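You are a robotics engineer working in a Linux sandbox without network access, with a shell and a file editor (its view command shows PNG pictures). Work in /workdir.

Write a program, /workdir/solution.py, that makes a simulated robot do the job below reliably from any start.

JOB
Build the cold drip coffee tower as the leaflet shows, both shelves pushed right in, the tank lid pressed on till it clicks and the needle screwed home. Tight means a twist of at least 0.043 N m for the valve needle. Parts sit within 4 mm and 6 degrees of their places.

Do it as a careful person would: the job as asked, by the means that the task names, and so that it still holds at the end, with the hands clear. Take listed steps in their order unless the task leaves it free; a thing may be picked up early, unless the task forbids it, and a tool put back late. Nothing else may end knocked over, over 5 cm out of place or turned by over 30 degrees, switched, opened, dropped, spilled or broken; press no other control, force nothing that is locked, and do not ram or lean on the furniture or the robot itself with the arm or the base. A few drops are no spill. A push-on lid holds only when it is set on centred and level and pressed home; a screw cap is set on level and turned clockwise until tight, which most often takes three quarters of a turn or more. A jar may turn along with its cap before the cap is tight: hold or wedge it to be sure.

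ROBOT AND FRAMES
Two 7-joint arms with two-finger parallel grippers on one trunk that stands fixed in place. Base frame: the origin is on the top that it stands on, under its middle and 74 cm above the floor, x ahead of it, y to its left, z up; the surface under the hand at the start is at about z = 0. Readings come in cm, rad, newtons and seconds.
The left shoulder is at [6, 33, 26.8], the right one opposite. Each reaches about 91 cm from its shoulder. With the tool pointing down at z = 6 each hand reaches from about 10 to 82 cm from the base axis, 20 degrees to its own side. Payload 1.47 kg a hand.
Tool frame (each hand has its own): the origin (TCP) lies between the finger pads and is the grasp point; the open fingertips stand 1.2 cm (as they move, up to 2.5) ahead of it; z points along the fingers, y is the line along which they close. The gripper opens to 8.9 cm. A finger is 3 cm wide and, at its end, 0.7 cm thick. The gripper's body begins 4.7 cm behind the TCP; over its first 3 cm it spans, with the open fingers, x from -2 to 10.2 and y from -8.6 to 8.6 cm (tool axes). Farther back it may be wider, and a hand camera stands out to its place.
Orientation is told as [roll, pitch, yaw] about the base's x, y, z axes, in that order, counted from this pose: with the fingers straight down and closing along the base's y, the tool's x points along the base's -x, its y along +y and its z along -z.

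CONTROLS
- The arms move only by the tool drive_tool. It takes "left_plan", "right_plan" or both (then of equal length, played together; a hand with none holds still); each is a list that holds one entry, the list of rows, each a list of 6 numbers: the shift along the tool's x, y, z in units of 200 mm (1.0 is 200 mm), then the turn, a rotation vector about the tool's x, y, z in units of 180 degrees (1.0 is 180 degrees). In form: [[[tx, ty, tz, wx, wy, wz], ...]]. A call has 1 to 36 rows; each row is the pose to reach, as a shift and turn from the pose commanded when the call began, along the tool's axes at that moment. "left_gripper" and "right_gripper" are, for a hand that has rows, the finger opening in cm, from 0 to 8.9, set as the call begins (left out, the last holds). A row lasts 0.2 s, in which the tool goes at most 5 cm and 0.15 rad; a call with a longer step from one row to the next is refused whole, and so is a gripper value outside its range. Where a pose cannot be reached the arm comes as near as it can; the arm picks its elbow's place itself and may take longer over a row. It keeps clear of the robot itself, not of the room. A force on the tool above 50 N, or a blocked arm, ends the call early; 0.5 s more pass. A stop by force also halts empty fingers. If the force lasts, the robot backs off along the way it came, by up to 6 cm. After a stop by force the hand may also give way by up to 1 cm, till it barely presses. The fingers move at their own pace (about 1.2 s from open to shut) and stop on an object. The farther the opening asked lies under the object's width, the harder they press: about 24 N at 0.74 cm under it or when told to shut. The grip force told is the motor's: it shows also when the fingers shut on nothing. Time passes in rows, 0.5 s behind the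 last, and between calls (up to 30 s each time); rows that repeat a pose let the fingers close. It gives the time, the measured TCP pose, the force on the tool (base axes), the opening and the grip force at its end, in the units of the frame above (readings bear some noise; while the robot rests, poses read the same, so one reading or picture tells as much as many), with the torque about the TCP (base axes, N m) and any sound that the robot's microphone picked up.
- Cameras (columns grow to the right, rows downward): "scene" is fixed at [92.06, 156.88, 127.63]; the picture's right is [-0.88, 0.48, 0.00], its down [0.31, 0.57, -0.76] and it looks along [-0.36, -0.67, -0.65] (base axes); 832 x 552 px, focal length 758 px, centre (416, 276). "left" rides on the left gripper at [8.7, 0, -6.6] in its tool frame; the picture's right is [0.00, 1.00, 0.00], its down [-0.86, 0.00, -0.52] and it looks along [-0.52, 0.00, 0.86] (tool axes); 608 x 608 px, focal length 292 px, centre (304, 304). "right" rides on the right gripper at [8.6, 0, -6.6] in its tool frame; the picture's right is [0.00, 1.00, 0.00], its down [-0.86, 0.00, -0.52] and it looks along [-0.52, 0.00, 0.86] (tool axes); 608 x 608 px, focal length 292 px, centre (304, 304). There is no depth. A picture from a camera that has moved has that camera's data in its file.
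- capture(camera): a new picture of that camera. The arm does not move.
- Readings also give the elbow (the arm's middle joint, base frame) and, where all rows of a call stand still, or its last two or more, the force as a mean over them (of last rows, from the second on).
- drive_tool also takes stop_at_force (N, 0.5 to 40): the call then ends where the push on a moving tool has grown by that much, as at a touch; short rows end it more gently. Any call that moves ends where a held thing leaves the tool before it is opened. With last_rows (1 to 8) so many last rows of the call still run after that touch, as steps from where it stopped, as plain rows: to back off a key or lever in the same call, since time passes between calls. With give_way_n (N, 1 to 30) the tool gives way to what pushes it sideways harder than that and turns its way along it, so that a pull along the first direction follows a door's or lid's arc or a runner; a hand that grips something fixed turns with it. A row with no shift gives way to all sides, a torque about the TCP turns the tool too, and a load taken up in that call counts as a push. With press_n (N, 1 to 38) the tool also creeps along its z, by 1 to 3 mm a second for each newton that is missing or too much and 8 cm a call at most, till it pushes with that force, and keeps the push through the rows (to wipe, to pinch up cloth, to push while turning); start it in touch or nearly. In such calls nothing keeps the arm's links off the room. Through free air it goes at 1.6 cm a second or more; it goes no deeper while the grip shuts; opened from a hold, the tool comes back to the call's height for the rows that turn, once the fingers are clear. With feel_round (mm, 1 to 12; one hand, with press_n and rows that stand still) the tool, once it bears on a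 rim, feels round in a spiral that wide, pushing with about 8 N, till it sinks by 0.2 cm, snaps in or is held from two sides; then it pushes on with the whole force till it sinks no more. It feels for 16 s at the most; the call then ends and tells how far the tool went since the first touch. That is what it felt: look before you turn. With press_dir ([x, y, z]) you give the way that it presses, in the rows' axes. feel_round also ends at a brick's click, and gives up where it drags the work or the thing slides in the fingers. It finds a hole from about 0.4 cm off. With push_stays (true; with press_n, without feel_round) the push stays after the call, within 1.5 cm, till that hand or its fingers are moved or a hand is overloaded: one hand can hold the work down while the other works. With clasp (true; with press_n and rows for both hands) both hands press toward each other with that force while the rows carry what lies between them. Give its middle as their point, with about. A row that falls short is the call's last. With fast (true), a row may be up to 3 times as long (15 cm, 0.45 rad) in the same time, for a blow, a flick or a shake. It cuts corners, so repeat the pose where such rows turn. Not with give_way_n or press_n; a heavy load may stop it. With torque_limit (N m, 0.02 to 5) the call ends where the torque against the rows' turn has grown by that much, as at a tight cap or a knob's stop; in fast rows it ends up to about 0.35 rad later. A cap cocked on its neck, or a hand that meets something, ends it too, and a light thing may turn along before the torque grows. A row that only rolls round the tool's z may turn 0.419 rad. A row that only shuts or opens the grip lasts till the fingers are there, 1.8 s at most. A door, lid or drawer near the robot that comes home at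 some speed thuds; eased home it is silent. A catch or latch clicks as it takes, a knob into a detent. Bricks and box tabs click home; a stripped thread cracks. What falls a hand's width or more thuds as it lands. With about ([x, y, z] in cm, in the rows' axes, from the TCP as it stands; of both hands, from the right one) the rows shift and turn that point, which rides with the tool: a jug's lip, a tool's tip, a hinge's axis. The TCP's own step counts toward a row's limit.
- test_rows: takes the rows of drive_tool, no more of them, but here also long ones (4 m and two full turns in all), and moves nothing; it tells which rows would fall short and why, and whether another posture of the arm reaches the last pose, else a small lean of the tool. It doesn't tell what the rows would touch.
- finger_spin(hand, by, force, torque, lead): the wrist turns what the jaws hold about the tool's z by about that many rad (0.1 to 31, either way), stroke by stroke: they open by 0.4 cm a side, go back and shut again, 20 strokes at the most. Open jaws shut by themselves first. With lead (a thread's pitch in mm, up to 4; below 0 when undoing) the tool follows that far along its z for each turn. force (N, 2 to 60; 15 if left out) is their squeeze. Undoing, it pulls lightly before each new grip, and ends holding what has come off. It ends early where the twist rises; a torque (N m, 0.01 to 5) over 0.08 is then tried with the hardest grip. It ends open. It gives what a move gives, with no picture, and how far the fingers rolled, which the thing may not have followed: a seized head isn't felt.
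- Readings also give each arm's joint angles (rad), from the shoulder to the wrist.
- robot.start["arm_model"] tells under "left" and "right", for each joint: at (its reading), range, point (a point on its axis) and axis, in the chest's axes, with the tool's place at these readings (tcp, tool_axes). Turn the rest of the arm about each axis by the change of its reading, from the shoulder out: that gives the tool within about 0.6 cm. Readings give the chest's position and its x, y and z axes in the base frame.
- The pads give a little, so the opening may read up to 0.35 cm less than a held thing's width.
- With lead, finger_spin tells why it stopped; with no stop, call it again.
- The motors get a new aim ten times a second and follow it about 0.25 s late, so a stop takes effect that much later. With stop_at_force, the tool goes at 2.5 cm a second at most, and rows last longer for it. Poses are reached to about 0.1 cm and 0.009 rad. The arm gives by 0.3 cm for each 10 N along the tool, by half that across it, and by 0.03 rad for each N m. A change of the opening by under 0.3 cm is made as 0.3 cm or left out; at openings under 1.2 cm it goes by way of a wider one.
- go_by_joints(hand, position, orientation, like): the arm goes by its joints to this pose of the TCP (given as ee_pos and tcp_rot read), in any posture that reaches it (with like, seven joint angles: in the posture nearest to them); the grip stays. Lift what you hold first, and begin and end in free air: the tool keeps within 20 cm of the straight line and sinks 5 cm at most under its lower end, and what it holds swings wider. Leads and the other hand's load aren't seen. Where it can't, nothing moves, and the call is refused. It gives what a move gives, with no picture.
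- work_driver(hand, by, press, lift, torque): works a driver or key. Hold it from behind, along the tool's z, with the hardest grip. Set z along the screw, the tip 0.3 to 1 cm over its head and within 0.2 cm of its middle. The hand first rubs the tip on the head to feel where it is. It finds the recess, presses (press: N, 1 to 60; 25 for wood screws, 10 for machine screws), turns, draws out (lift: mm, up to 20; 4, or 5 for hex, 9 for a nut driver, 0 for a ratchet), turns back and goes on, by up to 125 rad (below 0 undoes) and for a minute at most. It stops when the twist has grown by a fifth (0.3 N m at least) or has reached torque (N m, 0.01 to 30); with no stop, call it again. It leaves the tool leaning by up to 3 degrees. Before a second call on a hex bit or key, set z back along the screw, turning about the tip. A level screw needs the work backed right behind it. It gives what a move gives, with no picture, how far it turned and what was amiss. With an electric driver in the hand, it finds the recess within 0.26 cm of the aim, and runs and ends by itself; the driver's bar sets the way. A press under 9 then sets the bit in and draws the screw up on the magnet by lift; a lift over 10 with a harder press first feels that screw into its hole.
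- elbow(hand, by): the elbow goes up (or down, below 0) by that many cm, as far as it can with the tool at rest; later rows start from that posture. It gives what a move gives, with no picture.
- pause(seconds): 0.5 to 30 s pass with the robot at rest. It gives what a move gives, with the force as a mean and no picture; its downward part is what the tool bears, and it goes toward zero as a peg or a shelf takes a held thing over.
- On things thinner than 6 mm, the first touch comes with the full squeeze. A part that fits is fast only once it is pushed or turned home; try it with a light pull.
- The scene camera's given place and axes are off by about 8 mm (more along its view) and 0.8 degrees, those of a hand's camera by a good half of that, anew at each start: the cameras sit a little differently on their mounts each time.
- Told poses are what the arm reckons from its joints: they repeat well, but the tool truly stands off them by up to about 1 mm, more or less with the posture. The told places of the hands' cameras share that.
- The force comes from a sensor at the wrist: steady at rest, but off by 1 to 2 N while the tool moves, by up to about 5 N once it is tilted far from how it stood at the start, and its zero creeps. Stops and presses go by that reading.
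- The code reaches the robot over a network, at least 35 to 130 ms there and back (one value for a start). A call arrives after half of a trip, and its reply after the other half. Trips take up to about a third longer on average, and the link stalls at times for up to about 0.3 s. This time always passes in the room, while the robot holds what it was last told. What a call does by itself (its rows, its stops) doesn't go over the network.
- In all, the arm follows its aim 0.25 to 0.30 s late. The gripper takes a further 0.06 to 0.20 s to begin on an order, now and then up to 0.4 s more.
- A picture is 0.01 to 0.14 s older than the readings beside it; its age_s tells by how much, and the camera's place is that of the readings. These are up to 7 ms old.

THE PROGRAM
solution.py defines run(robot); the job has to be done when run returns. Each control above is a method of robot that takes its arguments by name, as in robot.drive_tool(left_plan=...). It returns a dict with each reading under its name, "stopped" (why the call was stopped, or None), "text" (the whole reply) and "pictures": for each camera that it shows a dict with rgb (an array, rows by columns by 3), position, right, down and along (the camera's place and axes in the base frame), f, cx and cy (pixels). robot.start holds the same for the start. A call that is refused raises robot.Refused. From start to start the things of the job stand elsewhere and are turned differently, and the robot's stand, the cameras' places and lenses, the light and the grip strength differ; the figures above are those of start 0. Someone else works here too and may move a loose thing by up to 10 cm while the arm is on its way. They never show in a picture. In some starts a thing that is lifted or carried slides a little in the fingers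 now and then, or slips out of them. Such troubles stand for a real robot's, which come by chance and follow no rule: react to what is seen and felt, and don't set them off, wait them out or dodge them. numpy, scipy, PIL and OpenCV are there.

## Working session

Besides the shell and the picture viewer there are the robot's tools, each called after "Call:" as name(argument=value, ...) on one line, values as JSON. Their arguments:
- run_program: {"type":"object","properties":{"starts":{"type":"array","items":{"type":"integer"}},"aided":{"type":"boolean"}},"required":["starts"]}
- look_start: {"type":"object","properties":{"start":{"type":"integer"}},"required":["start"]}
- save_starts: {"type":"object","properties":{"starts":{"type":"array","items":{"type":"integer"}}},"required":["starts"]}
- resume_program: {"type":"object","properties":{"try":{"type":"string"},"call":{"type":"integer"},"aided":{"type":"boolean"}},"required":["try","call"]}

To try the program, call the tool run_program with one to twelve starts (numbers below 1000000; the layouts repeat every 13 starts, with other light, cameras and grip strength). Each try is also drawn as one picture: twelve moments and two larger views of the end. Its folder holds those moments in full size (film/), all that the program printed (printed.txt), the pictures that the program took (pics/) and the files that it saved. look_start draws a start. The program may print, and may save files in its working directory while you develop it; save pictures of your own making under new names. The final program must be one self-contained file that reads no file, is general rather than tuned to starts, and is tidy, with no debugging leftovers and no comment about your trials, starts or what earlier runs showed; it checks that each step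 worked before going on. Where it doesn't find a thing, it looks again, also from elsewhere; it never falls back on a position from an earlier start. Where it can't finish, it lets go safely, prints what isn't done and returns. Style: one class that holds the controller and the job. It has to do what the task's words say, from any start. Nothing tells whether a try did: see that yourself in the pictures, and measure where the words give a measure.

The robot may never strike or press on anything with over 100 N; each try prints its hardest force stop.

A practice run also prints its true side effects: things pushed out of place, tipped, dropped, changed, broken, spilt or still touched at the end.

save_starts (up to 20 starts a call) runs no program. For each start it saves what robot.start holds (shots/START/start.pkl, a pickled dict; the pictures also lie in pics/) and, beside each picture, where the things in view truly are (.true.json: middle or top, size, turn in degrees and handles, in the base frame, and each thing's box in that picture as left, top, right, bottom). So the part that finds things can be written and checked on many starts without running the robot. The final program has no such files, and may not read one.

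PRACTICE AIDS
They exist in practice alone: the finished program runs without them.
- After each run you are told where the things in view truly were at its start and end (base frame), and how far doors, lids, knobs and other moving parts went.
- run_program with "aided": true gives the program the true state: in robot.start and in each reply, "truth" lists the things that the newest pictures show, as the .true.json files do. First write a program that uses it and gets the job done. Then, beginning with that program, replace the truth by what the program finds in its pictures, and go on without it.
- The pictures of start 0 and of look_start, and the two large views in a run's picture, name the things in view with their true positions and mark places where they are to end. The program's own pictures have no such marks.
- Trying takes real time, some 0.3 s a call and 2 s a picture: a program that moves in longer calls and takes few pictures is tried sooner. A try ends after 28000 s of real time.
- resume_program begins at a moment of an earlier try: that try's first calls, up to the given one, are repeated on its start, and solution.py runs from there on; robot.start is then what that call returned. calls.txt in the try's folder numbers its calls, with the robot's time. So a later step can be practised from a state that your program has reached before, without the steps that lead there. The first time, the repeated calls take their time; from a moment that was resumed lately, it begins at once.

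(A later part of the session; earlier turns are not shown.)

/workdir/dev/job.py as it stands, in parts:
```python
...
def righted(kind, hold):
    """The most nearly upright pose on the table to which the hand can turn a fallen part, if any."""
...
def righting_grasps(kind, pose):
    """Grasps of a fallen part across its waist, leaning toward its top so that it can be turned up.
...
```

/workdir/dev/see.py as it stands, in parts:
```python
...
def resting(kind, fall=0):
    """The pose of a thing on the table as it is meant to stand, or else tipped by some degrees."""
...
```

Call:
resume_program(try="runs/073_start146", call=520, aided=true)

```text
start 146: the program ran to its end; ended at 1685 s after 698 calls; force stops 0; side effects: none; picture: runs/076_start146/film.png
truly, at the start (base frame, cm): slate base middle [24.1, 24.6, 1.3], turned 40.0 degrees; slotted upright middle [19.3, -3.9, 12.8], turned 69.0 degrees; slotted shelf middle [48.3, 13.9, 0.5], turned 8.0 degrees; slotted upright middle [21.3, 1.2, 12.8], turned 69.0 degrees; slotted shelf middle [35.2, -16.5, 0.5], turned 163.0 degrees; coffee carafe middle [30.4, 43.7, 3.6], turned -33.0 degrees; funnel ring middle [46.8, 40.3, 0.9], turned 170.0 degrees; rubber collar middle [40.2, 56.0, 0.9], turned -9.0 degrees; brew glass middle [53.5, 51.8, 3.1], turned -137.0 degrees; coffee basket middle [25.1, 54.2, 2.0], turned -32.0 degrees; shower plate middle [42.5, 23.9, 1.2], turned 1.0 degrees; drip nozzle middle [40.3, 64.4, 1.2], turned -174.0 degrees; water tank middle [27.5, 65.5, 3.6], turned -89.0 degrees; tank lid middle [54.9, 64.6, 0.8], turned -177.0 degrees; valve needle middle [20.4, 41.7, 0.8], turned 144.0 degrees; parts block middle [21.3, 1.2, 2.3], turned 69.0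 degrees
truly, at the end (base frame, cm): slate base middle [38.9, 29.0, 1.3], turned 40.0 degrees; slotted upright middle [34.9, 25.6, 13.2], turned 41.0 degrees; slotted shelf middle [39.9, 27.8, 22.7], turned 40.0 degrees; slotted upright middle [42.9, 32.4, 13.2], turned 40.0 degrees; slotted shelf middle [39.9, 27.8, 11.1], turned 40.0 degrees; coffee carafe middle [38.9, 29.1, 4.4], turned -83.0 degrees; funnel ring middle [38.9, 29.1, 8.2], turned 180.0 degrees; rubber collar middle [38.8, 29.0, 11.7], turned -88.0 degrees; brew glass middle [38.7, 29.1, 14.0], turned -157.0 degrees; coffee basket middle [38.7, 29.1, 16.1], turned -81.0 degrees; shower plate middle [38.7, 29.0, 18.7], turned 41.0 degrees; drip nozzle middle [38.9, 29.0, 23.2], turned 46.0 degrees; water tank middle [38.8, 28.9, 26.8], turned -139.0 degrees; tank lid middle [38.8, 28.9, 30.6], turned -121.0 degrees; valve needle middle [16.1, 30.8, 0.8], turned 16.0 degrees; leaflet middle [3.9, 64.3, 13.3], turned 83.0 degrees
cm and 0.0 rad)
#1069 !! drive_tool left hand out of reach, approached as far as the arm can: row 1 (row 1: the arm would meet the robot's body; short by 0.8 cm and 0.0 rad)
#1074 !! drive_tool left hand out of reach, approached as far as the arm can: row 1 (row 1: the arm would meet the robot's body; short by 0.9 cm and 0.0 rad)
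#1079 !! drive_tool left hand out of reach, approached as far as the arm can: row 1 (row 1: the arm would meet the robot's body; short by 0.9 cm and 0.0 rad)
#1084 !! drive_tool left hand out of reach, approached as far as the arm can: row 1 (row 1: the arm would meet the robot's body; short by 0.9 cm and 0.0 rad)
#1085 needle: it could not be gripped
#1101 needle: no free posture reaches there
#1107 !! drive_tool left hand out of reach, approached as far as the arm can: row 1 (row 1: the arm would meet the robot's body; short by 0.3 cm and 0.0 rad)
#1125 !! drive_tool left hand out of reach, approached as far as the arm can: row 1 (row 1: the arm would meet the robot's body; short by 0.8 cm and 0.0 rad)
#1130 !! drive_tool left hand out of reach, approached as far as the arm can: row 1 (row 1: the arm would meet the robot's body; short by 0.9 cm and 0.0 rad)
#1135 !! drive_tool left hand out of reach, approached as far as the arm can: row 1 (row 1: the arm would meet the robot's body; short by 0.9 cm and 0.0 rad)
#1140 !! drive_tool left hand out of reach, approached as far as the arm can: row 1 (row 1: the arm would meet the robot's body; short by 0.8 cm and 0.0 rad)
#1141 needle: it could not be gripped
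#1179 !! drive_tool left hand out of reach, approached as far as the arm can: row 1 (row 1: the arm would meet the robot's body; short by 0.9 cm and 0.0 rad)
#1186 !! drive_tool left hand out of reach, approached as far as the arm can: row 1 (row 1: the arm would meet the robot's body; short by 0.3 cm and 0.0 rad)
#1193 !! drive_tool left hand out of reach, approached as far as the arm can: row 1 (row 1: the arm would meet the robot's body; short by 0.8 cm and 0.0 rad)
#1198 !! drive_tool left hand out of reach, approached as far as the arm can: row 1 (row 1: the arm would meet the robot's body; short by 0.9 cm and 0.0 rad)
#1203 !! drive_tool left hand out of reach, approached as far as the arm can: row 1 (row 1: the arm would meet the robot's body; short by 0.9 cm and 0.0 rad)
#1204 needle: it could not be gripped
#1218 needle: no free posture reaches there
#1218 GAVE UP the needle is not in its place ['assemble', 'assemble']
```

```bash
cd /workdir; grep "hunted\|grip car\|sounded\|missed\|TRUE car" runs/075_start149/log.txt | cut -c1-90 | head -36; cat > /tmp/c.py <<'E'
import sys,os; os.environ['OMP_NUM_THREADS']='1'; sys.path.insert(0,'/workdir/dev')
from fake import *
P=resting('carafe',90)
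for g,c in righting_grasps('carafe',P):
    T=P@g; r=righted('carafe',np.linalg.inv(g)); print(T[:3,3],T[:3,2],round(c,1),None if r is None else round(r[2,2],2))
E
python3 /tmp/c.py
```

```text
#134 hunted carafe [0.53 -62.45 2.88 y-134.9 t90.0]
#134    TRUE carafe [-2.1, -65.0] z[-1.0, 6.8] y-45.0 t90
#145 grip carafe 5.75 27.3 [0.06 0.   0.01]
#162 hunted carafe [29.92 -46.73 2.88 y-118.9 t90.0]
#162    TRUE carafe [28.2, -49.9] z[-1.1, 6.9] y-29.0 t90
#172 grip carafe 5.73 28.0 [-0.02  0.03 -0.03]
#183 hunted carafe [29.55 -47.27 2.88 y-118.6 t90.0]
#183    TRUE carafe [27.9, -50.5] z[-1.1, 6.9] y-29.0 t90
#193 grip carafe 5.73 27.7 [ 0.01 -0.01 -0.03]
#209 hunted carafe [29.85 -46.67 2.88 y-119.4 t90.0]
#209    TRUE carafe [28.1, -49.9] z[-1.2, 6.9] y-30.0 t90
#219 grip carafe 5.68 27.3 [ 0.    0.01 -0.04]
#235 hunted carafe [29.74 -46.69 2.88 y-118.9 t90.0]
#235    TRUE carafe [28.0, -49.9] z[-1.2, 6.9] y-30.0 t90
#245 grip carafe 5.68 27.7 [ 0.01  0.03 -0.03]
#262 hunted carafe [29.78 -46.73 2.88 y-119.4 t90.0]
#262    TRUE carafe [28.1, -49.9] z[-1.1, 6.9] y-29.0 t90
#272 grip carafe 5.68 27.3 [ 0.01 -0.01  0.03]
#289 hunted carafe [29.70 -46.79 2.88 y-118.9 t90.0]
#289    TRUE carafe [28.0, -49.9] z[-1.2, 6.9] y-30.0 t90
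#299 grip carafe 5.68 27.8 [-0.01  0.07  0.03]
#315 hunted carafe [29.80 -46.64 2.88 y-119.2 t90.0]
#315    TRUE carafe [28.1, -49.8] z[-1.1, 6.9] y-29.0 t90
#325 grip carafe 5.73 27.5 [0.   0.02 0.02]
#341 hunted carafe [29.79 -46.64 2.88 y-119.1 t90.0]
#341    TRUE carafe [28.1, -49.8] z[-1.2, 6.9] y-29.0 t90
#351 grip carafe 5.68 28.1 [ 0.04 -0.04  0.  ]
#367 hunted carafe [29.79 -46.70 2.88 y-119.1 t90.0]
#367    TRUE carafe [28.1, -49.9] z[-1.2, 6.9] y-30.0 t90
#377 grip carafe 5.68 27.7 [-0.02  0.09 -0.04]
#393 hunted carafe [29.79 -46.76 2.88 y-119.4 t90.0]
#393    TRUE carafe [28.0, -49.9] z[-1.2, 6.9] y-30.0 t90
#403 grip carafe 5.68 27.5 [0.01 0.03 0.01]
#419 hunted carafe [29.72 -46.74 2.88 y-118.9 t90.0]
#419    TRUE carafe [28.0, -50.0] z[-1.2, 6.9] y-29.0 t90
#429 grip carafe 5.68 27.0 [-0.03  0.01 -0.05]
[1.44 0.   3.75] [-0.93  0.   -0.36] 0.2 1.0
[1.22 0.   3.88] [-0.89  0.   -0.45] 0.2 1.0
[0.86 0.   4.04] [-0.81  0.   -0.58] 0.0 1.0
[0.48 0.   4.14] [-0.72  0.   -0.7 ] 0.1 1.0
[-0.55  0.    4.13] [-0.39  0.   -0.92] 18.4 0.09
[-1.28  0.    3.85] [-0.1  0.  -1. ] 18.7 0.09
[-1.28  0.    3.85] [-0.1  0.  -1. ] 18.9 0.09
[-0.42  0.    4.15] [-0.43  0.   -0.9 ] 1.4 1.0
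[-0.03  0.    4.19] [-0.56  0.   -0.83] 1.5 1.0
[0.   0.   2.09] [ 0.  0. -1.] 25 None
[0.   0.7  2.55] [-0.   -0.39 -0.92] 28.6 None
[ 0.   -0.7   2.55] [ 0.    0.39 -0.92] 28.6 None
[0.   0.   2.09] [ 0.  0. -1.] 25 None
[ 0.   -0.7   2.55] [-0.    0.39 -0.92] 28.6 None
[0.   0.7  2.55] [ 0.   -0.39 -0.92] 28.6 None
```

```bash
cd /workdir; ls; ls dev; wc -l dev/core.py dev/see.py dev/job.py dev/build.py
```

```text
dev
dev_old1
dev_old2
dev_old3
dev_old4
dev_old5
dev_old6
dev_old7
dev_old8
pics
runs
shots
solution.py
start0
__pycache__
all.sh
build.py
built_046.py
built_063.py
built_065.py
cal.py
cases.pkl
cases.py
core.py
dbg.py
drop.py
ed.py
exp.py
fake.py
fallen.py
fitdev.py
full.py
holds.py
job.py
k.py
k2.py
layouts.pkl
leaf.py
lib.py
mont.py
mounts011.pkl
offline.py
ortho.py
ov.py
rec.py
see.py
slip.py
st_at_needle.pkl
st_at_needle031.pkl
st_basket.pkl
st_basket_held.pkl
st_carafe.pkl
st_collar.pkl
st_collar_held.pkl
st_firstupright.pkl
st_firstupright_held.pkl
st_glass.pkl
st_glass_held.pkl
st_lid.pkl
st_lid028.pkl
st_lid_held.pkl
st_lowershelf.pkl
st_lowershelf_held.pkl
st_needle_held.pkl
st_needle_held029.pkl
st_needle_in.pkl
st_needle_in030.pkl
st_nozzle.pkl
st_nozzle_held.pkl
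st_plate.pkl
st_plate023.pkl
st_plate_held.pkl
st_pressed.pkl
st_ring.pkl
st_ring_held.pkl
st_secondupright.pkl
st_secondupright_held.pkl
st_survey.pkl
st_survey1.pkl
st_tank.pkl
st_tank_held.pkl
st_uppershelf.pkl
st_uppershelf_held.pkl
surv.py
sv.py
tip.py
up.py
   435 dev/core.py
   471 dev/see.py
   964 dev/job.py
    37 dev/build.py
  1907 total
```

```bash
cd /workdir; sed -n 1,420p dev/job.py
```

```text
from contextlib import suppress
from itertools import product

from see import *

# Width between the pads, and the height of the fingertips over the part's foot.
GRIPS = {"carafe": (5.76, 4.4), "ring": (5.76, 0.88), "collar": (5.18, 0.95), "glass": (4.96, 4.5),
         "basket": (5.34, 1.5), "plate": (1.3, 1.05), "nozzle": (5.18, 1.25), "tank": (5.76, 4.2),
         "lid": (5.78, 0.78), "base": (3.4, 1.2), "upright": (1.2, 20.7), "shelf": (2.78, 0.28), "needle": (2.36, 0)}
COLLAR_SQUEEZE = 3.6
UPRIGHTS = {"first upright": 5.2, "second upright": -5.2}
SLOT_DEPTH = 1.7
SHELVES = {"lower shelf": 10.67, "upper shelf": 22.2}
# What each round part sits on, and how deep it goes in there.
SEATS = {"carafe": ("base", 1.78), "ring": ("carafe", 0.8), "collar": ("lower shelf", 0.8), "glass": ("collar", 1.6),
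         "basket": ("glass", 3.0), "plate": ("basket", 0.6), "nozzle": ("upper shelf", 1.15), "tank": ("nozzle", 1.1),
         "lid": ("tank", 0.7), "needle": ("lid", 6.4)}
# These go in between the uprights, where the fingers have to close from front and back.
BETWEEN = ("collar", "glass", "basket", "plate", "nozzle")
ORDER = ["carafe", "ring", *UPRIGHTS, "lower shelf", "collar", "glass", "basket", "plate", "upper shelf", "nozzle",
         "tank", "lid", "needle"]
# The ring is sought last, since the basket's rim looks much like it.
LOOSE = [*SHELVES, *sorted(SEATS, key="ring".__eq__)]
# The needle is tight at 0.043 N m; the strokes go on till the wrist reads well over that.
LEAST_TWIST, AMPLE_TWIST = 0.048, 0.055


def aimed(point, yaw, lean, seen):
    """The tool pose whose camera has a point at the place `seen` in its own frame."""
    pose = tool_pose((0, 0, 0), yaw, lean)
    return shifted(pose, np.asarray(point) - apply(pose @ CAMERA, seen))


def grasps_of(kind):
    """Tool poses in a part's own frame, each with its cost."""
    width, tips = GRIPS[kind]
    back = frame((0, 0, -tip_length(COLLAR_SQUEEZE if kind == "collar" else width)))
    if kind == "upright":
        return [(tool_pose(UP * tips, yaw) @ back, 0) for yaw in (np.pi / 2, -np.pi / 2)]
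    if kind == "shelf":
        ways = (0.1, -5.2, 0, 1), (0.3, -5.2, 0.27, 8), (-0.4, -4.7, 0.42, 16), (-0.75, -4.7, 0.85, 20)
        return [(tool_pose((0, y, tips + up), side * np.pi / 2, -side * lean) @ back, cost - side)
                for side in (1, -1) for lean, y, up, cost in ways]
    if kind == "needle":
        ways = (0.55, 0.48, 1), (0.8, 0.6, 0), (1.05, 0.76, 1), (1.3, 0.95, 2), (1.55, 0.8, 4)
        return [(tool_pose(UP * 7.75, np.pi, -angle) @ back @ frame((0.5, 0, deep)), cost)
                for angle, deep, cost in ways]
    if kind == "base":
        return [(tool_pose((0, y, tips + 1.2 * abs(lean)), yaw, lean) @ back, 10 * abs(lean))
                for lean in (0, 0.3, -0.3) for y in (4.3, -4.3) for yaw in (0, np.pi)]
    grasps = []
    for lean in (0, 0.2, 0.4, -0.25, -0.5):
        # A leaning finger's low corner has to clear a ledge under the grip.
        aside = 1.05 if kind == "collar" and lean >= 0 else 0.7 * np.sign(lean) * (kind in ("plate", "nozzle"))
        rise = 0.8 * abs(lean) * (kind in ("plate", "nozzle"))
        grasps += [(tool_pose(UP * (tips + rise), yaw, lean) @ back @ frame((aside, 0, 0)), 25 * abs(lean))
                   for yaw in TURNS]
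    return grasps


def has_fallen(name, pose):
    return kind_of(name) in FALLS and pose[2, 2] < 0.9


def middle_of(name, pose):
    """The point of the table under a thing's middle."""
    return apply(pose, UP * height_of(name) / 2) * [1, 1, 0]


def upended(name, pose):
    return pose @ frame(UP * height_of(name), spin("y", np.pi))


def girth(kind):
    return 2 * SHAPES[kind][1][0][5]


def righted(kind, hold):
    """The most nearly upright pose on the table to which the hand can turn a fallen part, if any."""
    balls, square = hand_balls(girth(kind)), standing((0, 0, 0), np.arctan2(hold[1, 0], hold[1, 1]))
    falls = (0, 85, -85) if height_of(kind) > 3 else (40, -40, 55, -55, 70, -70, 80, -80)
    for fall in falls * int(abs(hold[1, 2]) < 0.7):
        rest = resting(kind, fall) @ square
        if min(apply(rest @ np.linalg.inv(hold), balls[:, :3])[:, 2] - balls[:, 3]) > 0.15:
            return rest
    return None


def righting_grasps(kind, pose):
    """Grasps of a fallen part across its waist, leaning toward its top so that it can be turned up.

    Where that leaves no room, a tall part can be taken by its ends and laid down elsewhere.
    """
    pointing, grasps = np.arctan2(pose[1, 2], pose[0, 2]), []
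    tip = tip_length(COLLAR_SQUEEZE if kind == "collar" else girth(kind))
    offsets = range(-12, 7, 3) if kind == "upright" else [0]
    for offset, bearing in product(offsets, TURNS if pose[2, 2] < -0.99 else [pointing]):
        waist = apply(pose, waist_of(kind) + offset * UP)
        corner = waist - UP * min(waist[2] - 0.25, 1.3)
        for lean in (1.2, 1.1, 0.95, 0.8, 0.4, 0.1, -0.1, -0.45, -0.6):
            tool = tool_pose(corner, bearing + np.pi * (lean < 0), lean) @ frame((1.5 * np.sign(lean), 0, -tip))
            rest = righted(kind, np.linalg.inv(tool) @ pose)
            if rest is not None:
                grasps.append((tool, 12 * np.arccos(min(1, rest[2, 2])) + abs(lean - 0.95) + 0.1 * offset ** 2))
    if 3 < height_of(kind) < FULL_OPEN and abs(pose[2, 2]) < 0.3:
        middle, back = middle_of(kind, pose), frame((0, 0, -tip_length(height_of(kind))))
        grasps += [(tool_pose(middle + UP * (0.3 + 1.5 * abs(lean)), pointing + side * np.pi / 2, lean) @ back,
                    25 + 9 * abs(lean)) for side in (1, -1) for lean in (0, 0.4, -0.4)]
    return [(np.linalg.inv(pose) @ tool, cost) for tool, cost in grasps]


def balls_round(name):
    """Spheres that cover a thing, in its own frame."""
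    balls = []
    for x, y, low, high, half_x, half_y, _ in SHAPES[kind_of(name)][1]:
        radius = min(half_x, half_y, max((high - low) / 2, 1.0))
        along = [np.linspace(-half + radius, half - radius, int(np.ceil(half / radius))) if half > radius else [0]
                 for half in (half_x, half_y, (high - low) / 2)]
        balls += [(x + i, y + j, (low + high) / 2 + k, 1.1 * radius) for i, j, k in product(*along)]
    return np.array(balls)


class Job(See):
    def __init__(self, robot):
        super().__init__(robot)
        self.built = ["base"]
        self.ways_out = []
        self.table = None
        self.width, self.lay = 0.0, None
        self.mark_room(oriented=False)

    def note(self, *a):
        pass

    # ---- finding things ----

    def reach_to(self, points, hand=None):
        """How far points lie from the axis of an arm."""
        return np.linalg.norm(np.asarray(points)[..., :2] - self.chains[hand or self.hand]["points"][0, :2], axis=-1)

    def view_point(self, point, distance, lowest, yaws=TURNS, costs=np.zeros(12)):
        """Looks at a point from about that distance, with the TCP no lower than `lowest`."""
        options = [(aimed(point, yaw, lean, distance * unit((0, -0.25, 1))), cost + 2 * abs(lean - 0.3))
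                   for yaw, cost in zip(yaws, costs) for lean in (-0.3, 0, 0.2, 0.4, 0.6, 0.8, 1.0)]
        poses = np.array([shifted(pose, UP * max(0, lowest - pose[2, 3])) for pose, _ in options])
        targets = point + UP + 2.5 * np.array([heading(angle) for angle in TURNS[::2]])
        rays = np.linspace(targets, (poses @ CAMERA)[:, None, :3, 3], 30)[4:]
        screened = (distance_to(self.obstacles(["leaflet"]), rays) < 0).any(axis=0).mean(axis=1)
        costs = np.array([cost for _, cost in options]) + 8 * screened
        costs += 0.5 * np.maximum(0, 20 - self.reach_to(poses[:, :3, 3]))
        try:
            self.go(poses[:, None], FULL_OPEN, costs=costs, least=2.5)
        except RuntimeError:
            return []
        return [self.look()]

    def other_yaws(self):
        """Yaws that show a thing from another side than the hand sees it now."""
        return yaw_of(self.aim) + np.pi + TURNS[3:10]

    def find(self, name, views, near=None, least=0.3):
        merit, pose = self.search(views, name, near)
        self.note("search", name, merit, pose)
        if merit > least:
            self.things[name] = pose
            self.astray.pop(name, None)
        return merit > least

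    def recognise(self, views, name, near=None):
        """The merit and the pose of the likeliest way in which a thing stands or lies on the table."""
        # A flat or long thing may lie across others, so only those that look like it are taken out for it.
        known = [other for other in self.things
                 if name in SEATS or other == "leaflet" or SHAPES[kind_of(other)][0] == SHAPES[kind_of(name)][0]]
        views, finds = [self.blanked(view, known) for view in views], []
        for fall in (0, *FALLS.get(kind_of(name), ())):
            merit, pose = self.search(views, name, near, fall)
            if merit and fall and name in UPRIGHTS:
                merit, pose = self.propped(views, name, pose)
            finds.append((merit * (0.87 if fall == 180 else 0.75 if name in UPRIGHTS and not fall else 1), pose))
        self.note("recognise", name, *[merit for merit, _ in finds])
        return max(finds, key=lambda find: find[0])

    def propped(self, views, name, pose):
        """Measures a fallen upright in all six freedoms and all ways round, since it may lie on other things."""
        middle = standing(middle_of(name, pose), np.arctan2(pose[1, 2], pose[0, 2]))
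        starts = [middle @ standing(UP, yaw) @ resting("upright", 90) @ standing((0, 0, 0), face)
                  for yaw in (0, np.pi) for face in (0, np.pi)]
        pose, _, found = max((self.fit(views, name, start, np.repeat([1.5, 0.1], 3), 1.8, middle) for start in starts),
                             key=lambda fit: fit[2])
        return found ** 2 - 0.1, pose

    def free_slots(self, name):
        """The poses in which an upright can stand in the parts block."""
        slots = [self.things["block"] @ standing((x, 0, 0.6), yaw) for yaw in (0, np.pi) for x in RACK_SLOTS]
        others = [self.things[other] for other in UPRIGHTS if other != name and other in self.things]
        return [slot for slot in slots if all(apart(slot, other) > 2 for other in others)]

    def find_aloft(self, name, last):
        """The pose of a part that has dropped onto the parts block or onto its place on the tower, if it has."""
        seats = self.free_slots(name) if name in UPRIGHTS else []
        if self.table is not None and name in ORDER and ORDER.index(name) == len(self.built) - 1:
            seats.append(self.place_of(name))
        seats = sorted([seat for seat in seats if apart(seat, last) < 10], key=lambda seat: apart(seat, last))
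        if not seats:
            return None
        height, (inside, colours, _), best = height_of(name), probes(kind_of(name)), (0.55, None)
        outlook = seats[0][:3, 3] + UP * height / 2, 24 + height, seats[0][2, 3] + height + 5
        views = self.view_point(*outlook) + self.view_point(*outlook, self.other_yaws())
        # It may also stand beside its seat, on the rim.
        rim = seats[0][2, 3] + (SEATS[name][1] if name in SEATS else SLOT_DEPTH)
        perch = standing((*(seats[0] if name in SEATS else last)[:2, 3], rim), yaw_of(last))
        starts = seats + [shifted(perch, (1.3 * i, 1.3 * j, 0)) for i, j in product(range(-2, 3), repeat=2)]
        if name in UPRIGHTS:
            starts += [seat @ frame((0, y, 1), spin("x", tilt))
                       for seat in seats[:2] for y in (-0.7, 0.7) for tilt in (-0.2, -0.1, 0.1, 0.2)]
        for start in starts:
            slack = [0.5, 0.5, 0.3, 0.06 * (start[2, 2] < 0.999), 0, 0.1 * (name not in SEATS)]
            pose, _, found = self.fit(views, name, start, slack, 0.8)
            points = apply(pose @ np.linalg.inv(resting(kind_of(name))), inside)
            shown = max((np.mean(self.sample(view, "labels", points) == colours) for view in views), default=0)
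            if found > best[0] and (name in CLEAR or shown > 0.5):
                best = found, pose
        self.note("aloft", name, *best)
        return best[1]

    def hunt(self, name, last):
        """Finds a thing that is no longer in its last known pose."""
        self.things.pop(name, None)
        self.astray[name] = last
        if not self.held:
            self.grip(FULL_OPEN)
        pose = self.find_aloft(name, last)
        pose = self.comb_table(name, middle_of(name, last)) if pose is None else pose
        # From above an upright looks the same both ways round; one that still stands faces as it did.
        if name in UPRIGHTS and not has_fallen(name, pose) and pose[:3, 1] @ last[:3, 1] < 0:
            pose = pose @ standing((0, 0, 0), np.pi)
        # The carafe's ends look alike, so it is taken to point as it did.
        if name == "carafe" and pose[:3, 2] @ last[:3, 2] < -0.5:
            pose = upended(name, pose)
        self.note("hunted", name, pose)
        self.things[name] = pose
        del self.astray[name]

    def comb_table(self, name, last):
        """The pose of a thing on the table, sought round the spot where it last was and then all over."""
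        close, best = 26 + height_of("rack" if name == "block" else name), (0.0, None)
        middle = self.things["base"][:3, 3] if "base" in self.things else last
        around = [middle + radius * heading(angle) for radius in (22, 48) for angle in TURNS[1::2]]
        around.sort(key=lambda spot: np.linalg.norm(spot - last))
        spots = [(last, close + 10), (last, 50)] + [(spot, 50) for spot in around]
        for count, (spot, distance) in enumerate(spots):
            views = self.view_point(spot, distance, 0.7 * distance, self.other_yaws() if count == 1 else TURNS)
            merit, pose = self.recognise(views, name, None if count else last)
            if merit > 0.2:
                views += self.view_point(middle_of(name, pose), close, 0.7 * close, self.other_yaws())
                best = max(best, self.recognise(views, name, middle_of(name, pose)), key=lambda find: find[0])
            if best[0] > max(0.28, 0.45 - 0.05 * count):
                return best[1]
        raise RuntimeError(f"the {name} is nowhere to be seen")

    def calibrate(self, views):
        """Measures the base together with the camera's place on the hand."""
        for reach in (1.5, 0.5):
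            self.things["base"], self.mounts[self.hand], found = self.fit(
                views, "base", self.things["base"], ON_TABLE, reach, mount_slack=np.repeat([0.5, 0.01], 3))
        self.note("calibrated", found, self.things["base"], self.mounts[self.hand][:3, 3])
        return found > 0.6

    def swap_hands(self):
        self.hand = HANDS[self.hand == "left"]

    def park(self):
        """Takes the arm up and out of the other arm's way."""
        shoulder = self.chains[self.hand]["points"][0]
        options = [(tool_pose(shoulder * [1, 1, 0] + 41 * UP + radius * heading(bearing), bearing + turn),
                    0.2 * (35 - radius) + 4 * abs(bearing - 0.8 * np.sign(shoulder[1])))
                   for bearing in np.arange(-0.8, 0.9, 0.2) for radius in (27, 35) for turn in (2, 3, 4)]
        self.go([[pose] for pose, _ in options], FULL_OPEN, costs=np.array([cost for _, cost in options]), least=4)

    def view_leaflet(self, views, distance):
        """Measures the leaflet, which stands with its back to the wall; gives the new views."""
        if "leaflet" not in self.things and not self.find("leaflet", views, least=0.12):
            return []
        new = self.view_point(self.things["leaflet"][:3, 3], distance, 36)
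        if self.find("leaflet", views + new, least=0.2) and new:
            self.mark_room()
        return new

    def view_around(self):
        """Wide views of the table on all sides of the base."""
        base = self.things["base"][:3, 3]
        return [view for angle in TURNS[::2] for view in self.view_point(base + 30 * heading(angle), 50, 36)]

    def survey(self):
        """Finds all things; the arm nearer to the base is to build."""
        views, scene = [], self.look("scene")
        self.find("leaflet", [scene], least=0.12)
        for self.hand in HANDS:
            self.line(shifted(self.aim, UP * (42 - self.aim[2, 3])))
        for self.hand, side in zip(HANDS, (1, -1)):
            poses = [aimed((36 - inward / 2, side * (30 - inward), 0), side * np.pi / 2, 0.54, (0, 0, 54))
                     for inward in (0, 6, 12)]
            self.go([[pose] for pose in poses], FULL_OPEN, costs=np.array([0, 2, 4]))
            views.append(self.look())
        for name in ("rack", "base"):
            self.find(name, views)
        if "base" not in self.things:
            self.hunt("base", frame((40, 0, 0)))
        self.mark_room(oriented=False)
        base = self.things["base"][:3, 3]
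        self.hand = HANDS[int(base[1] > 0)]
        self.park()
        self.swap_hands()
        views = [view for view in views if view["hand"] == self.hand]
        views += self.view_leaflet([scene, *views], 68)
        views += self.view_around()
        self.calibrate(views)
        views += self.view_leaflet([scene, *views], 50)
        self.mark_room()
        for name in [name for name in ["rack", *LOOSE] if not self.find(name, views)]:
            self.hunt(name, frame(base))
        self.mark_room()
        feet = [pose[:3, 3] for pose in self.things.values()] + [chain["points"][0] for chain in self.chains.values()]
        self.table = ConvexHull(np.array(feet)[:, :2]).equations
        self.things["block"] = self.things.pop("rack")
        for name, x in zip(UPRIGHTS, RACK_SLOTS):
            self.things[name] = self.things["block"] @ frame((x, 0, 0.6))
        return views

    def measure_base(self, views=()):
        """Measures the base from close by on all sides, and settles which side is its front."""
        for _ in range(3):
            # Close views alone cannot tell a turn of the base from a roll of the camera.
            views = views or self.view_around()
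            close, aside = [], np.array([0, -0.3, 0.3, -0.6, 0.6])
            for yaw in TURNS[::3]:
                close += self.view_point(self.things["base"][:3, 3] + 2.6 * UP, 22, 11, yaw + aside, 3 * np.abs(aside))
            if self.find("base", close, self.things["base"][:3, 3]) and self.calibrate([*views, *close]):
                return self.choose_front()
            views = ()
            self.hunt("base", self.things["base"])
        raise RuntimeError("the base could not be measured")

    def refit(self, view, name, slack, reach=0.3, least=0.35):
        """Measures a thing anew near its known place; gives the share of its edges seen, or 0 if it is not there."""
        before = self.things[name]
        pose, _, found = self.fit([view], name, before, slack, reach)
        self.note("refit", name, found, pose[:3, 3] - before[:3, 3], pose)
        if found < least:
            return 0.0
        self.things[name] = pose
        return found

    # ---- handling ----

    def settle(self, goal):
        """Drives to a pose; gives the correction for what the arm still stood off it."""
        self.line(goal, hold=2)
        error = goal @ np.linalg.inv(self.measured())
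        self.line(error @ goal, hold=2)
        return error

    def back_out(self):
        while self.ways_out:
            with suppress(OutOfReach):
                self.line(self.ways_out.pop(), step=2)

    def let_go(self, opening):
        self.things[self.held] = self.measured() @ self.hold
        self.held, self.load = None, np.zeros((0, 4))
        self.grip(min(opening, FULL_OPEN))

    def locate(self, name, least=0.42):
        """Measures a part that is to be picked; tells whether it was as expected, and else finds it anew."""
        view, pose = self.look(), self.things[name]
        fallen = has_fallen(name, pose)
        turned, raised = fallen or name not in SEATS or name == "needle", pose[2, 3] > 0.7 and not fallen
        found = self.refit(view, name, [1, 1, 0.5 * raised, 0, 0, 0.1 * turned], 0.5, 0.25 if fallen else least)
        if found < 0.7 and name in FLAT and not raised and abs(pose[2, 2]) > 0.99:
            flipped = standing(pose[:3, 3] * [1, 1, 0]) @ resting(name, 0 if fallen else 180)
            flipped, _, better = self.fit([view], name, flipped, ON_TABLE)
            self.note("flipped", better)
            if better > max(found + 0.2, 0.6):
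                self.things[name] = flipped
                self.back_out()
                return False
        if not found:
            self.back_out()
            if name in UPRIGHTS:
                self.follow_block()
            self.hunt(name, pose)
        return found > 0

    def follow_block(self):
        """Finds the parts block anew, and with it the uprights that stand in it."""
        before = self.things["block"]
        try:
            self.hunt("block", before)
        finally:
            change = self.things.setdefault("block", before) @ np.linalg.inv(before)
        for name in UPRIGHTS:
            if name in self.things and apart(self.things[name], before) < 6:
                self.things[name] = change @ self.things[name]

    def is_gripping(self, name):
        """Tells whether the shut fingers have the part between them; the soft collar shows by the force alone."""
        if name == "collar":
            return self.reading("gripper_force") > 3.5
        return abs(self.reading("opening") - self.width) < 0.5

    def grasp(self, name, onward=()):
        """Shuts the fingers on a part, in a posture from which it can be moved by those offsets; gives the grasp."""
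        kind, balked = kind_of(name), []
        for _ in range(5):
            if name in self.astray:
                self.hunt(name, self.astray[name])
            fallen = has_fallen(name, self.things[name])
            options = righting_grasps(kind, self.things[name]) if fallen else grasps_of(kind)
            on_tower = name in SEATS and apart(self.things[name], self.things["base"]) < 3
            if on_tower and name in BETWEEN and not fallen:
```

```bash
cd /workdir; sed -n 420,700p dev/job.py
```

```text
            if on_tower and name in BETWEEN and not fallen:
                self.things[name] = standing(self.things[name][:3, 3], yaw_of(self.things["base"]))
                options = [(grasp, cost) for grasp, cost in options if abs(grasp[1, 1]) > 0.99]
            grasps = [grasp for grasp, _ in options]
            costs = [cost + 20 * any(np.allclose(grasp, other, atol=0.05) for other in balked) for grasp, cost in options]
            opening = FULL_OPEN if fallen else GRIPS[kind][0] + 2.2
            lift = UP * (6 if name in UPRIGHTS and not fallen else 9)
            self.grip(opening)
            routes = [[shifted(self.things[name] @ grasp, offset) for offset in (lift, lift / 2, 0 * lift, *onward)]
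                      for grasp in grasps]
            near, least = ([name, *self.neighbours(name)], -0.5) if on_tower else ([name], 0.3)
            grasp = grasps[self.go(routes, opening, near, np.array(costs), least)]
            self.width = (height_of(kind) if abs(grasp[2, 1]) > 0.7 else girth(kind)) if fallen else GRIPS[kind][0]
            if not self.locate(name):
                continue
            self.ways_out = [shifted(self.things[name] @ grasp, lift)]
            try:
                self.line(shifted(self.things[name] @ grasp, UP * 4))
                blocked = self.line(self.things[name] @ grasp, step=0.5, hold=2, stop_at_force=6)
            except OutOfReach:
                balked.append(grasp)
                self.back_out()
                continue
            if name not in UPRIGHTS and not fallen and not self.locate(name, 0.27):
                continue
            miss = (self.measured() - self.things[name] @ grasp)[:3, 3]
            if np.abs(miss[:2]).max() > 0.15 and not blocked:
                self.line(self.things[name] @ grasp, step=0.5, hold=2)
            if abs(miss[2]) < 0.25:
                self.grip(COLLAR_SQUEEZE if name == "collar" else 0)
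                self.note("grip", name, self.reading("opening"), self.reading("gripper_force"), miss)
                if self.is_gripping(name):
                    return grasp
            self.note("missed", name, miss, self.reading("opening"))
            self.grip(opening)
            self.back_out()
            if name != "base":
                self.astray[name] = self.things[name]
        raise (OutOfReach if balked else RuntimeError)("it could not be gripped")

    def sound_carafe(self):
        """Feels with the shut fingers whether a standing carafe is open at the top, and notes which way up it is."""
        pose = self.things["carafe"]
        if abs(pose[2, 2]) < 0.9:
            return
        self.grip(0)
        top = apply(pose, UP * height_of("carafe") * (pose[2, 2] > 0))
        touches = [tool_pose(top + UP * tip_length(0), yaw) for yaw in TURNS]
        touch = touches[self.go([[shifted(at, 5 * UP), shifted(at, -UP)] for at in touches], 0, ["carafe"])]
        self.ways_out = [self.aim]
        self.line(shifted(touch, UP))
        closed = self.line(shifted(touch, -UP), step=0.15, stop_at_force=3)
        self.note("sounded", closed, self.measured()[2, 3] - touch[2, 3])
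        self.back_out()
        if closed == (pose[2, 2] > 0):
            self.things["carafe"] = upended("carafe", pose)

    def pick(self, name):
        grasp, balls = self.grasp(name), balls_round(name)
        pose = self.things.pop(name)
        hold = np.linalg.inv(self.measured()) @ pose
        self.lay = shifted(pose, -middle_of(name, pose)) if has_fallen(name, pose) else None
        self.held, self.hold = name, shifted(hold, (0, -(hold @ grasp)[1, 3], 0))
        self.load = np.c_[apply(self.hold, balls[:, :3]), balls[:, 3]]
        self.line(shifted(self.aim, UP * 2.5), step=0.4)
        self.back_out()
        if not self.is_gripping(name):
            self.lose()

    def check_hold(self, view):
        """Measures how the held thing sits in the fingers, where it may have slid."""
        tool, opening = view["tool"], float(self.reading("opening"))
        if not self.is_gripping(self.held):
            self.lose()
        long, thin, soft = self.held in UPRIGHTS, self.held == "needle", self.held == "collar"
        aslant = thin or self.lay is not None
        expected = tool @ np.diag([1, opening / GRIPS["collar"][0] if soft else 1, 1, 1]) @ self.hold

        def change_within(slack, reach, drop=0.0):
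            pose, _, found = self.fit([view], self.held, shifted(expected, -drop * UP), slack, reach, tool)
            change = np.linalg.inv(tool) @ pose @ np.linalg.inv(expected) @ tool
            self.note("hold", self.held, found, change[:3, 3], np.degrees(Rotation.from_matrix(change[:3, :3]).as_rotvec()))
            return found - 0.06 * drop, change

        firm_slack = [0.3, 0.05, 0.15 if aslant else 0.005, 0.01, 0.1 if long else 0.002, 0.01]
        slid_slack = [0.5, 0.05, 0.005 if long and not aslant else 0.5, 0.01, 0.1, 0.01]
        tall, rigid = self.held in (*CLEAR, "basket"), self.held in SEATS and not (thin or soft)
        drops = (0, 0.8, 1.6) if tall else (0, 0.7) if rigid else [0]
        firm_found, firm = change_within(firm_slack, 0.3)
        slid_found, slid = max((change_within(slid_slack, 0.7, drop) for drop in drops), key=lambda find: find[0])
        plain = not thin and (abs(slid[2, 3]) > 0.2 or abs(slid[0, 2]) > 0.045)
        if max(firm_found, slid_found) < 0.35:
            raise RuntimeError("it does not sit in the fingers as it should")
        self.hold = (slid if slid_found > firm_found + (0.04 if plain else 0.22) else firm) @ self.hold

    def lower(self, place, depth, stride=0.11):
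        """Lowers the held thing into a place, feeling round for the way in."""
        goal = place @ np.linalg.inv(self.hold)
        self.line(shifted(goal, UP * (self.aim[2, 3] - goal[2, 3])))
        self.ways_out.append(self.aim)
        self.line(shifted(goal, UP * (depth + 3)))
        if self.line(shifted(goal, UP * (depth + 0.35)), step=0.4, stop_at_force=4):
            raise RuntimeError("something is in its way")
        goal = self.settle(shifted(goal, UP * (depth + 0.35))) @ goal
        for x, y in ((0, 0), (1, 0), (-1, 0), (0, 1), (0, -1), (2, 0), (-2, 0)):
            aside = stride * apply(standing((0, 0, 0), yaw_of(goal)), (x, y, 0))
            self.line(shifted(goal, aside + UP * (depth + 0.35)), step=0.5)
            # A needle whose point is off hangs aslant, so its head comes back over the hole on the way down.
            self.line(shifted(goal, aside * (self.held != "needle") - 0.4 * UP), step=0.1, stop_at_force=3)
            high = (self.measured() @ self.hold)[2, 3] - place[2, 3]
            self.note("lowered", (x, y), high, self.reading("ft_force"))
            if high < {"upright": 0.8, "collar": 0.55}.get(kind_of(self.held), min(0.35, depth / 2)):
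                return
            self.line(shifted(goal, aside + UP * (depth + 0.35)), step=0.5)
        raise RuntimeError("it does not go in")

    def feel_slide(self, spot):
        """Touches the held thing down on a level spot, which tells how far it has slid down in the fingers."""
        goal = spot @ np.linalg.inv(self.hold)
        self.line(shifted(self.aim, UP * (goal[2, 3] + 3.5 - self.aim[2, 3])), step=1)
        self.line(shifted(goal, 3.5 * UP))
        self.line(shifted(goal, -1.0 * UP), step=0.15, stop_at_force=3)
        pose = self.measured() @ self.hold
        self.note("felt", pose[2, 3] - spot[2, 3])
        self.hold = np.linalg.inv(self.measured()) @ shifted(pose, UP * (spot[2, 3] - pose[2, 3]))
        self.line(shifted(self.aim, 3 * UP))

    def table_spots(self, middle, spacing):
        """Points of a grid round `middle` that are surely on the table."""
        spots = middle * [1, 1, 0] + spacing * np.array([(i, j, 0) for i in range(-12, 13) for j in range(-12, 13)])
        return spots[(spots[:, :2] @ self.table[:, :2].T + self.table[:, 2]).max(axis=1) < 1]

    def set_down(self, builder, site=None):
        """Puts the held part on a free spot that the building arm reaches well, away from the tower's site."""
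        site = self.things["base"][:3, 3] if site is None else site
        name, spots = self.held, self.table_spots(site, 3.5)
        if name in UPRIGHTS:
            with suppress(RuntimeError):
                self.plant(name, "block")
            self.back_out()
        if not self.held:
            return
        faults = [np.abs(self.reach_to(spots, builder) - 42) - 10, self.reach_to(spots) - 62,
                  32 - self.reach_to(spots, HANDS[builder == "left"]), 24 - np.linalg.norm(spots, axis=1),
                  22 - np.linalg.norm(spots - site, axis=1), 2 * (9 - distance_to(self.obstacles(), spots + UP))]
        costs = 0.1 * (np.maximum(faults, 0) ** 2).sum(axis=0)
        best = np.argsort(costs)[:12]
        rest = resting(kind_of(name)) if self.lay is None else righted(kind_of(name), self.hold)
        rest = self.lay if rest is None else rest
        places = [standing(spots[i], yaw) @ rest for i in best for yaw in TURNS[::2]]
        routes = [[shifted(place @ np.linalg.inv(self.hold), UP * z) for z in (9, 4, 0)] for place in places]
        # A part that is left lying is easiest to take up again if it lies crosswise to the arm.
        shoulder = self.chains[builder]["points"][0, :2]
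        lengthwise = np.abs([place[:2, 2] @ unit(place[:2, 3] - shoulder) for place in places])
        index = self.go(routes, FULL_OPEN, costs=np.repeat(costs[best], 6) + 5 * lengthwise, least=1.5)
        self.ways_out = [self.aim]
        self.line(routes[index][1])
        self.line(shifted(routes[index][2], -0.4 * UP), step=0.25, stop_at_force=3)
        self.let_go(self.width + 2)
        self.things[name] = places[index]
        self.back_out()
        if has_fallen(name, rest):
            self.astray[name] = places[index]

    def fetch(self, name):
        """The other arm brings over a part that the building arm cannot take."""
        builder = self.hand
        self.park()
        self.swap_hands()
        try:
            self.pick(name)
            self.set_down(builder)
        finally:
            self.back_out()
            self.park()
            self.hand = builder

    # ---- the base ----

    def make_room(self):
        """Slides the base outward if it stands too near the arm to build on; tells whether it did."""
        base = self.things["base"]
        if self.reach_to(base[:3, 3]) > 27:
            return False
        balls, options = balls_round("base"), []
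        for spot in self.table_spots(base[:3, 3], 1.5):
            swept = apply(base, balls[:, :3]) + np.linspace(0.3, 1, 6)[:, None, None] * (spot - base[:3, 3])
            blocking, cost = [], 0.2 * np.linalg.norm(spot - base[:3, 3]) + 0.5 * max(0, 33 - self.reach_to(spot))
            for name, pose in self.things.items():
                shape = self.solids_of(name, pose)
                soon_gone = name in ORDER[:2] and not has_fallen(name, pose)
                near = distance_to(shape, spot + 2 * UP) < (0 if soon_gone else 11)
                if name != "base" and (near or distance_to(shape, swept).min() < 2.8):
                    blocking.append(name)
            if self.reach_to(spot) > 27.5 and set(blocking) <= set(LOOSE):
                options.append((cost + 3 * len(blocking), blocking, spot))
        if not options:
            return False
        _, blocking, spot = min(options, key=lambda option: option[0])
        self.note("site", spot, blocking)
        for name in blocking:
            self.pick(name)
            self.set_down(self.hand, spot)
        self.drag_base(spot)
        return True

    def drag_base(self, spot):
        """Takes the base by the wall of its hollow and slides it to a spot, bearing part of its weight."""
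        way = spot - self.things["base"][:3, 3]
        self.grasp("base", [way / 3, 2 * way / 3, way, way + 9 * UP])
        start, rise, free = self.aim, 0.3, self.reading("ft_force")
        if np.linalg.norm(self.things["base"][:3, 3] + way - spot) < 1:
            self.line(shifted(start, rise * UP))
            for share in np.linspace(0, 1, int(np.linalg.norm(way) / 2) + 2)[1:]:
                blocked = self.line(shifted(start, share * way + rise * UP), step=0.3, stop_at_force=20)
                drag = self.reading("ft_force") - free
                self.note("drag", share, rise, drag, blocked)
                if blocked or np.linalg.norm(drag) > 20:
                    break
                rise = np.clip(rise + 0.02 * (drag[2] + 5), 0.2, 0.8)
        self.things["base"] = shifted(self.things["base"], (self.measured() - start)[:3, 3] * [1, 1, 0])
        self.grip(GRIPS["base"][0] + 1.5)
        self.ways_out = [shifted(self.aim, 9 * UP)]
        self.back_out()
        self.locate("base")

    def shelf_route(self, base, name, hold):
        goal = base @ frame(UP * SHELVES[name]) @ np.linalg.inv(hold)
        return [shifted(goal, -out * base[:3, 1]) for out in (9, 4.5, 0)]

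    def choose_front(self):
        """The base is the same from both sides: the front is where the shelves go in with most room."""
        sides = [self.things["base"] @ standing((0, 0, 0), yaw) for yaw in (0, np.pi)]
        hold = np.linalg.inv(grasps_of("shelf")[0][0])
        for base in sorted(sides, key=lambda side: abs(self.reach_to(apply(side, (0, -10, 0))) - 45)):
            try:
                for name in SHELVES:
                    self.choose([self.shelf_route(base, name, hold)], GRIPS["shelf"][0], UPRIGHTS)
            except RuntimeError:
                continue
            self.things["base"] = base
            return
        raise RuntimeError("the shelves cannot be pushed in from either side")

    # ---- building ----

    def line_up(self, places, depth, top, back, near):
        """Goes to where the held thing and its support are seen together; gives the best of some places."""
        routes = []
        for place in places:
            goal = place @ np.linalg.inv(self.hold)
            above = shifted(goal, UP * (top + 3 - place[2, 3]))
            routes.append([shifted(above, -back * heading(yaw_of(goal))), above, shifted(goal, UP * depth), goal])
        place = places[self.go(routes, float(self.reading("opening")), near, least=-0.5)]
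        self.ways_out = [self.aim]
        view = self.look()
        self.check_hold(view)
        return place, view

    def check_support(self, view, name, slack):
        """Measures the part that the hand is lined up with, from elsewhere if need be."""
        if self.refit(view, name, slack):
            return
        lined_up, opening, self.ways_out = self.aim, float(self.reading("opening")), []
        if self.seen_in_place(name, slack):
            self.go([[lined_up]], opening, [name], least=-0.5)
            self.ways_out = [self.aim]
            return
        if self.built == ["base"]:
            self.measure_base()
        raise RuntimeError(f"the {name} is not where it was")

    def neighbours(self, name):
        """The parts of the tower that the hand has to come close to with this one."""
        if name == "needle":
            return ["tank", "lid"]
        return [part for part in self.built if part not in UPRIGHTS or name == "collar"]

    def place_of(self, name):
        """Where a part belongs, going by the part that bears it."""
        if name in SEATS:
```

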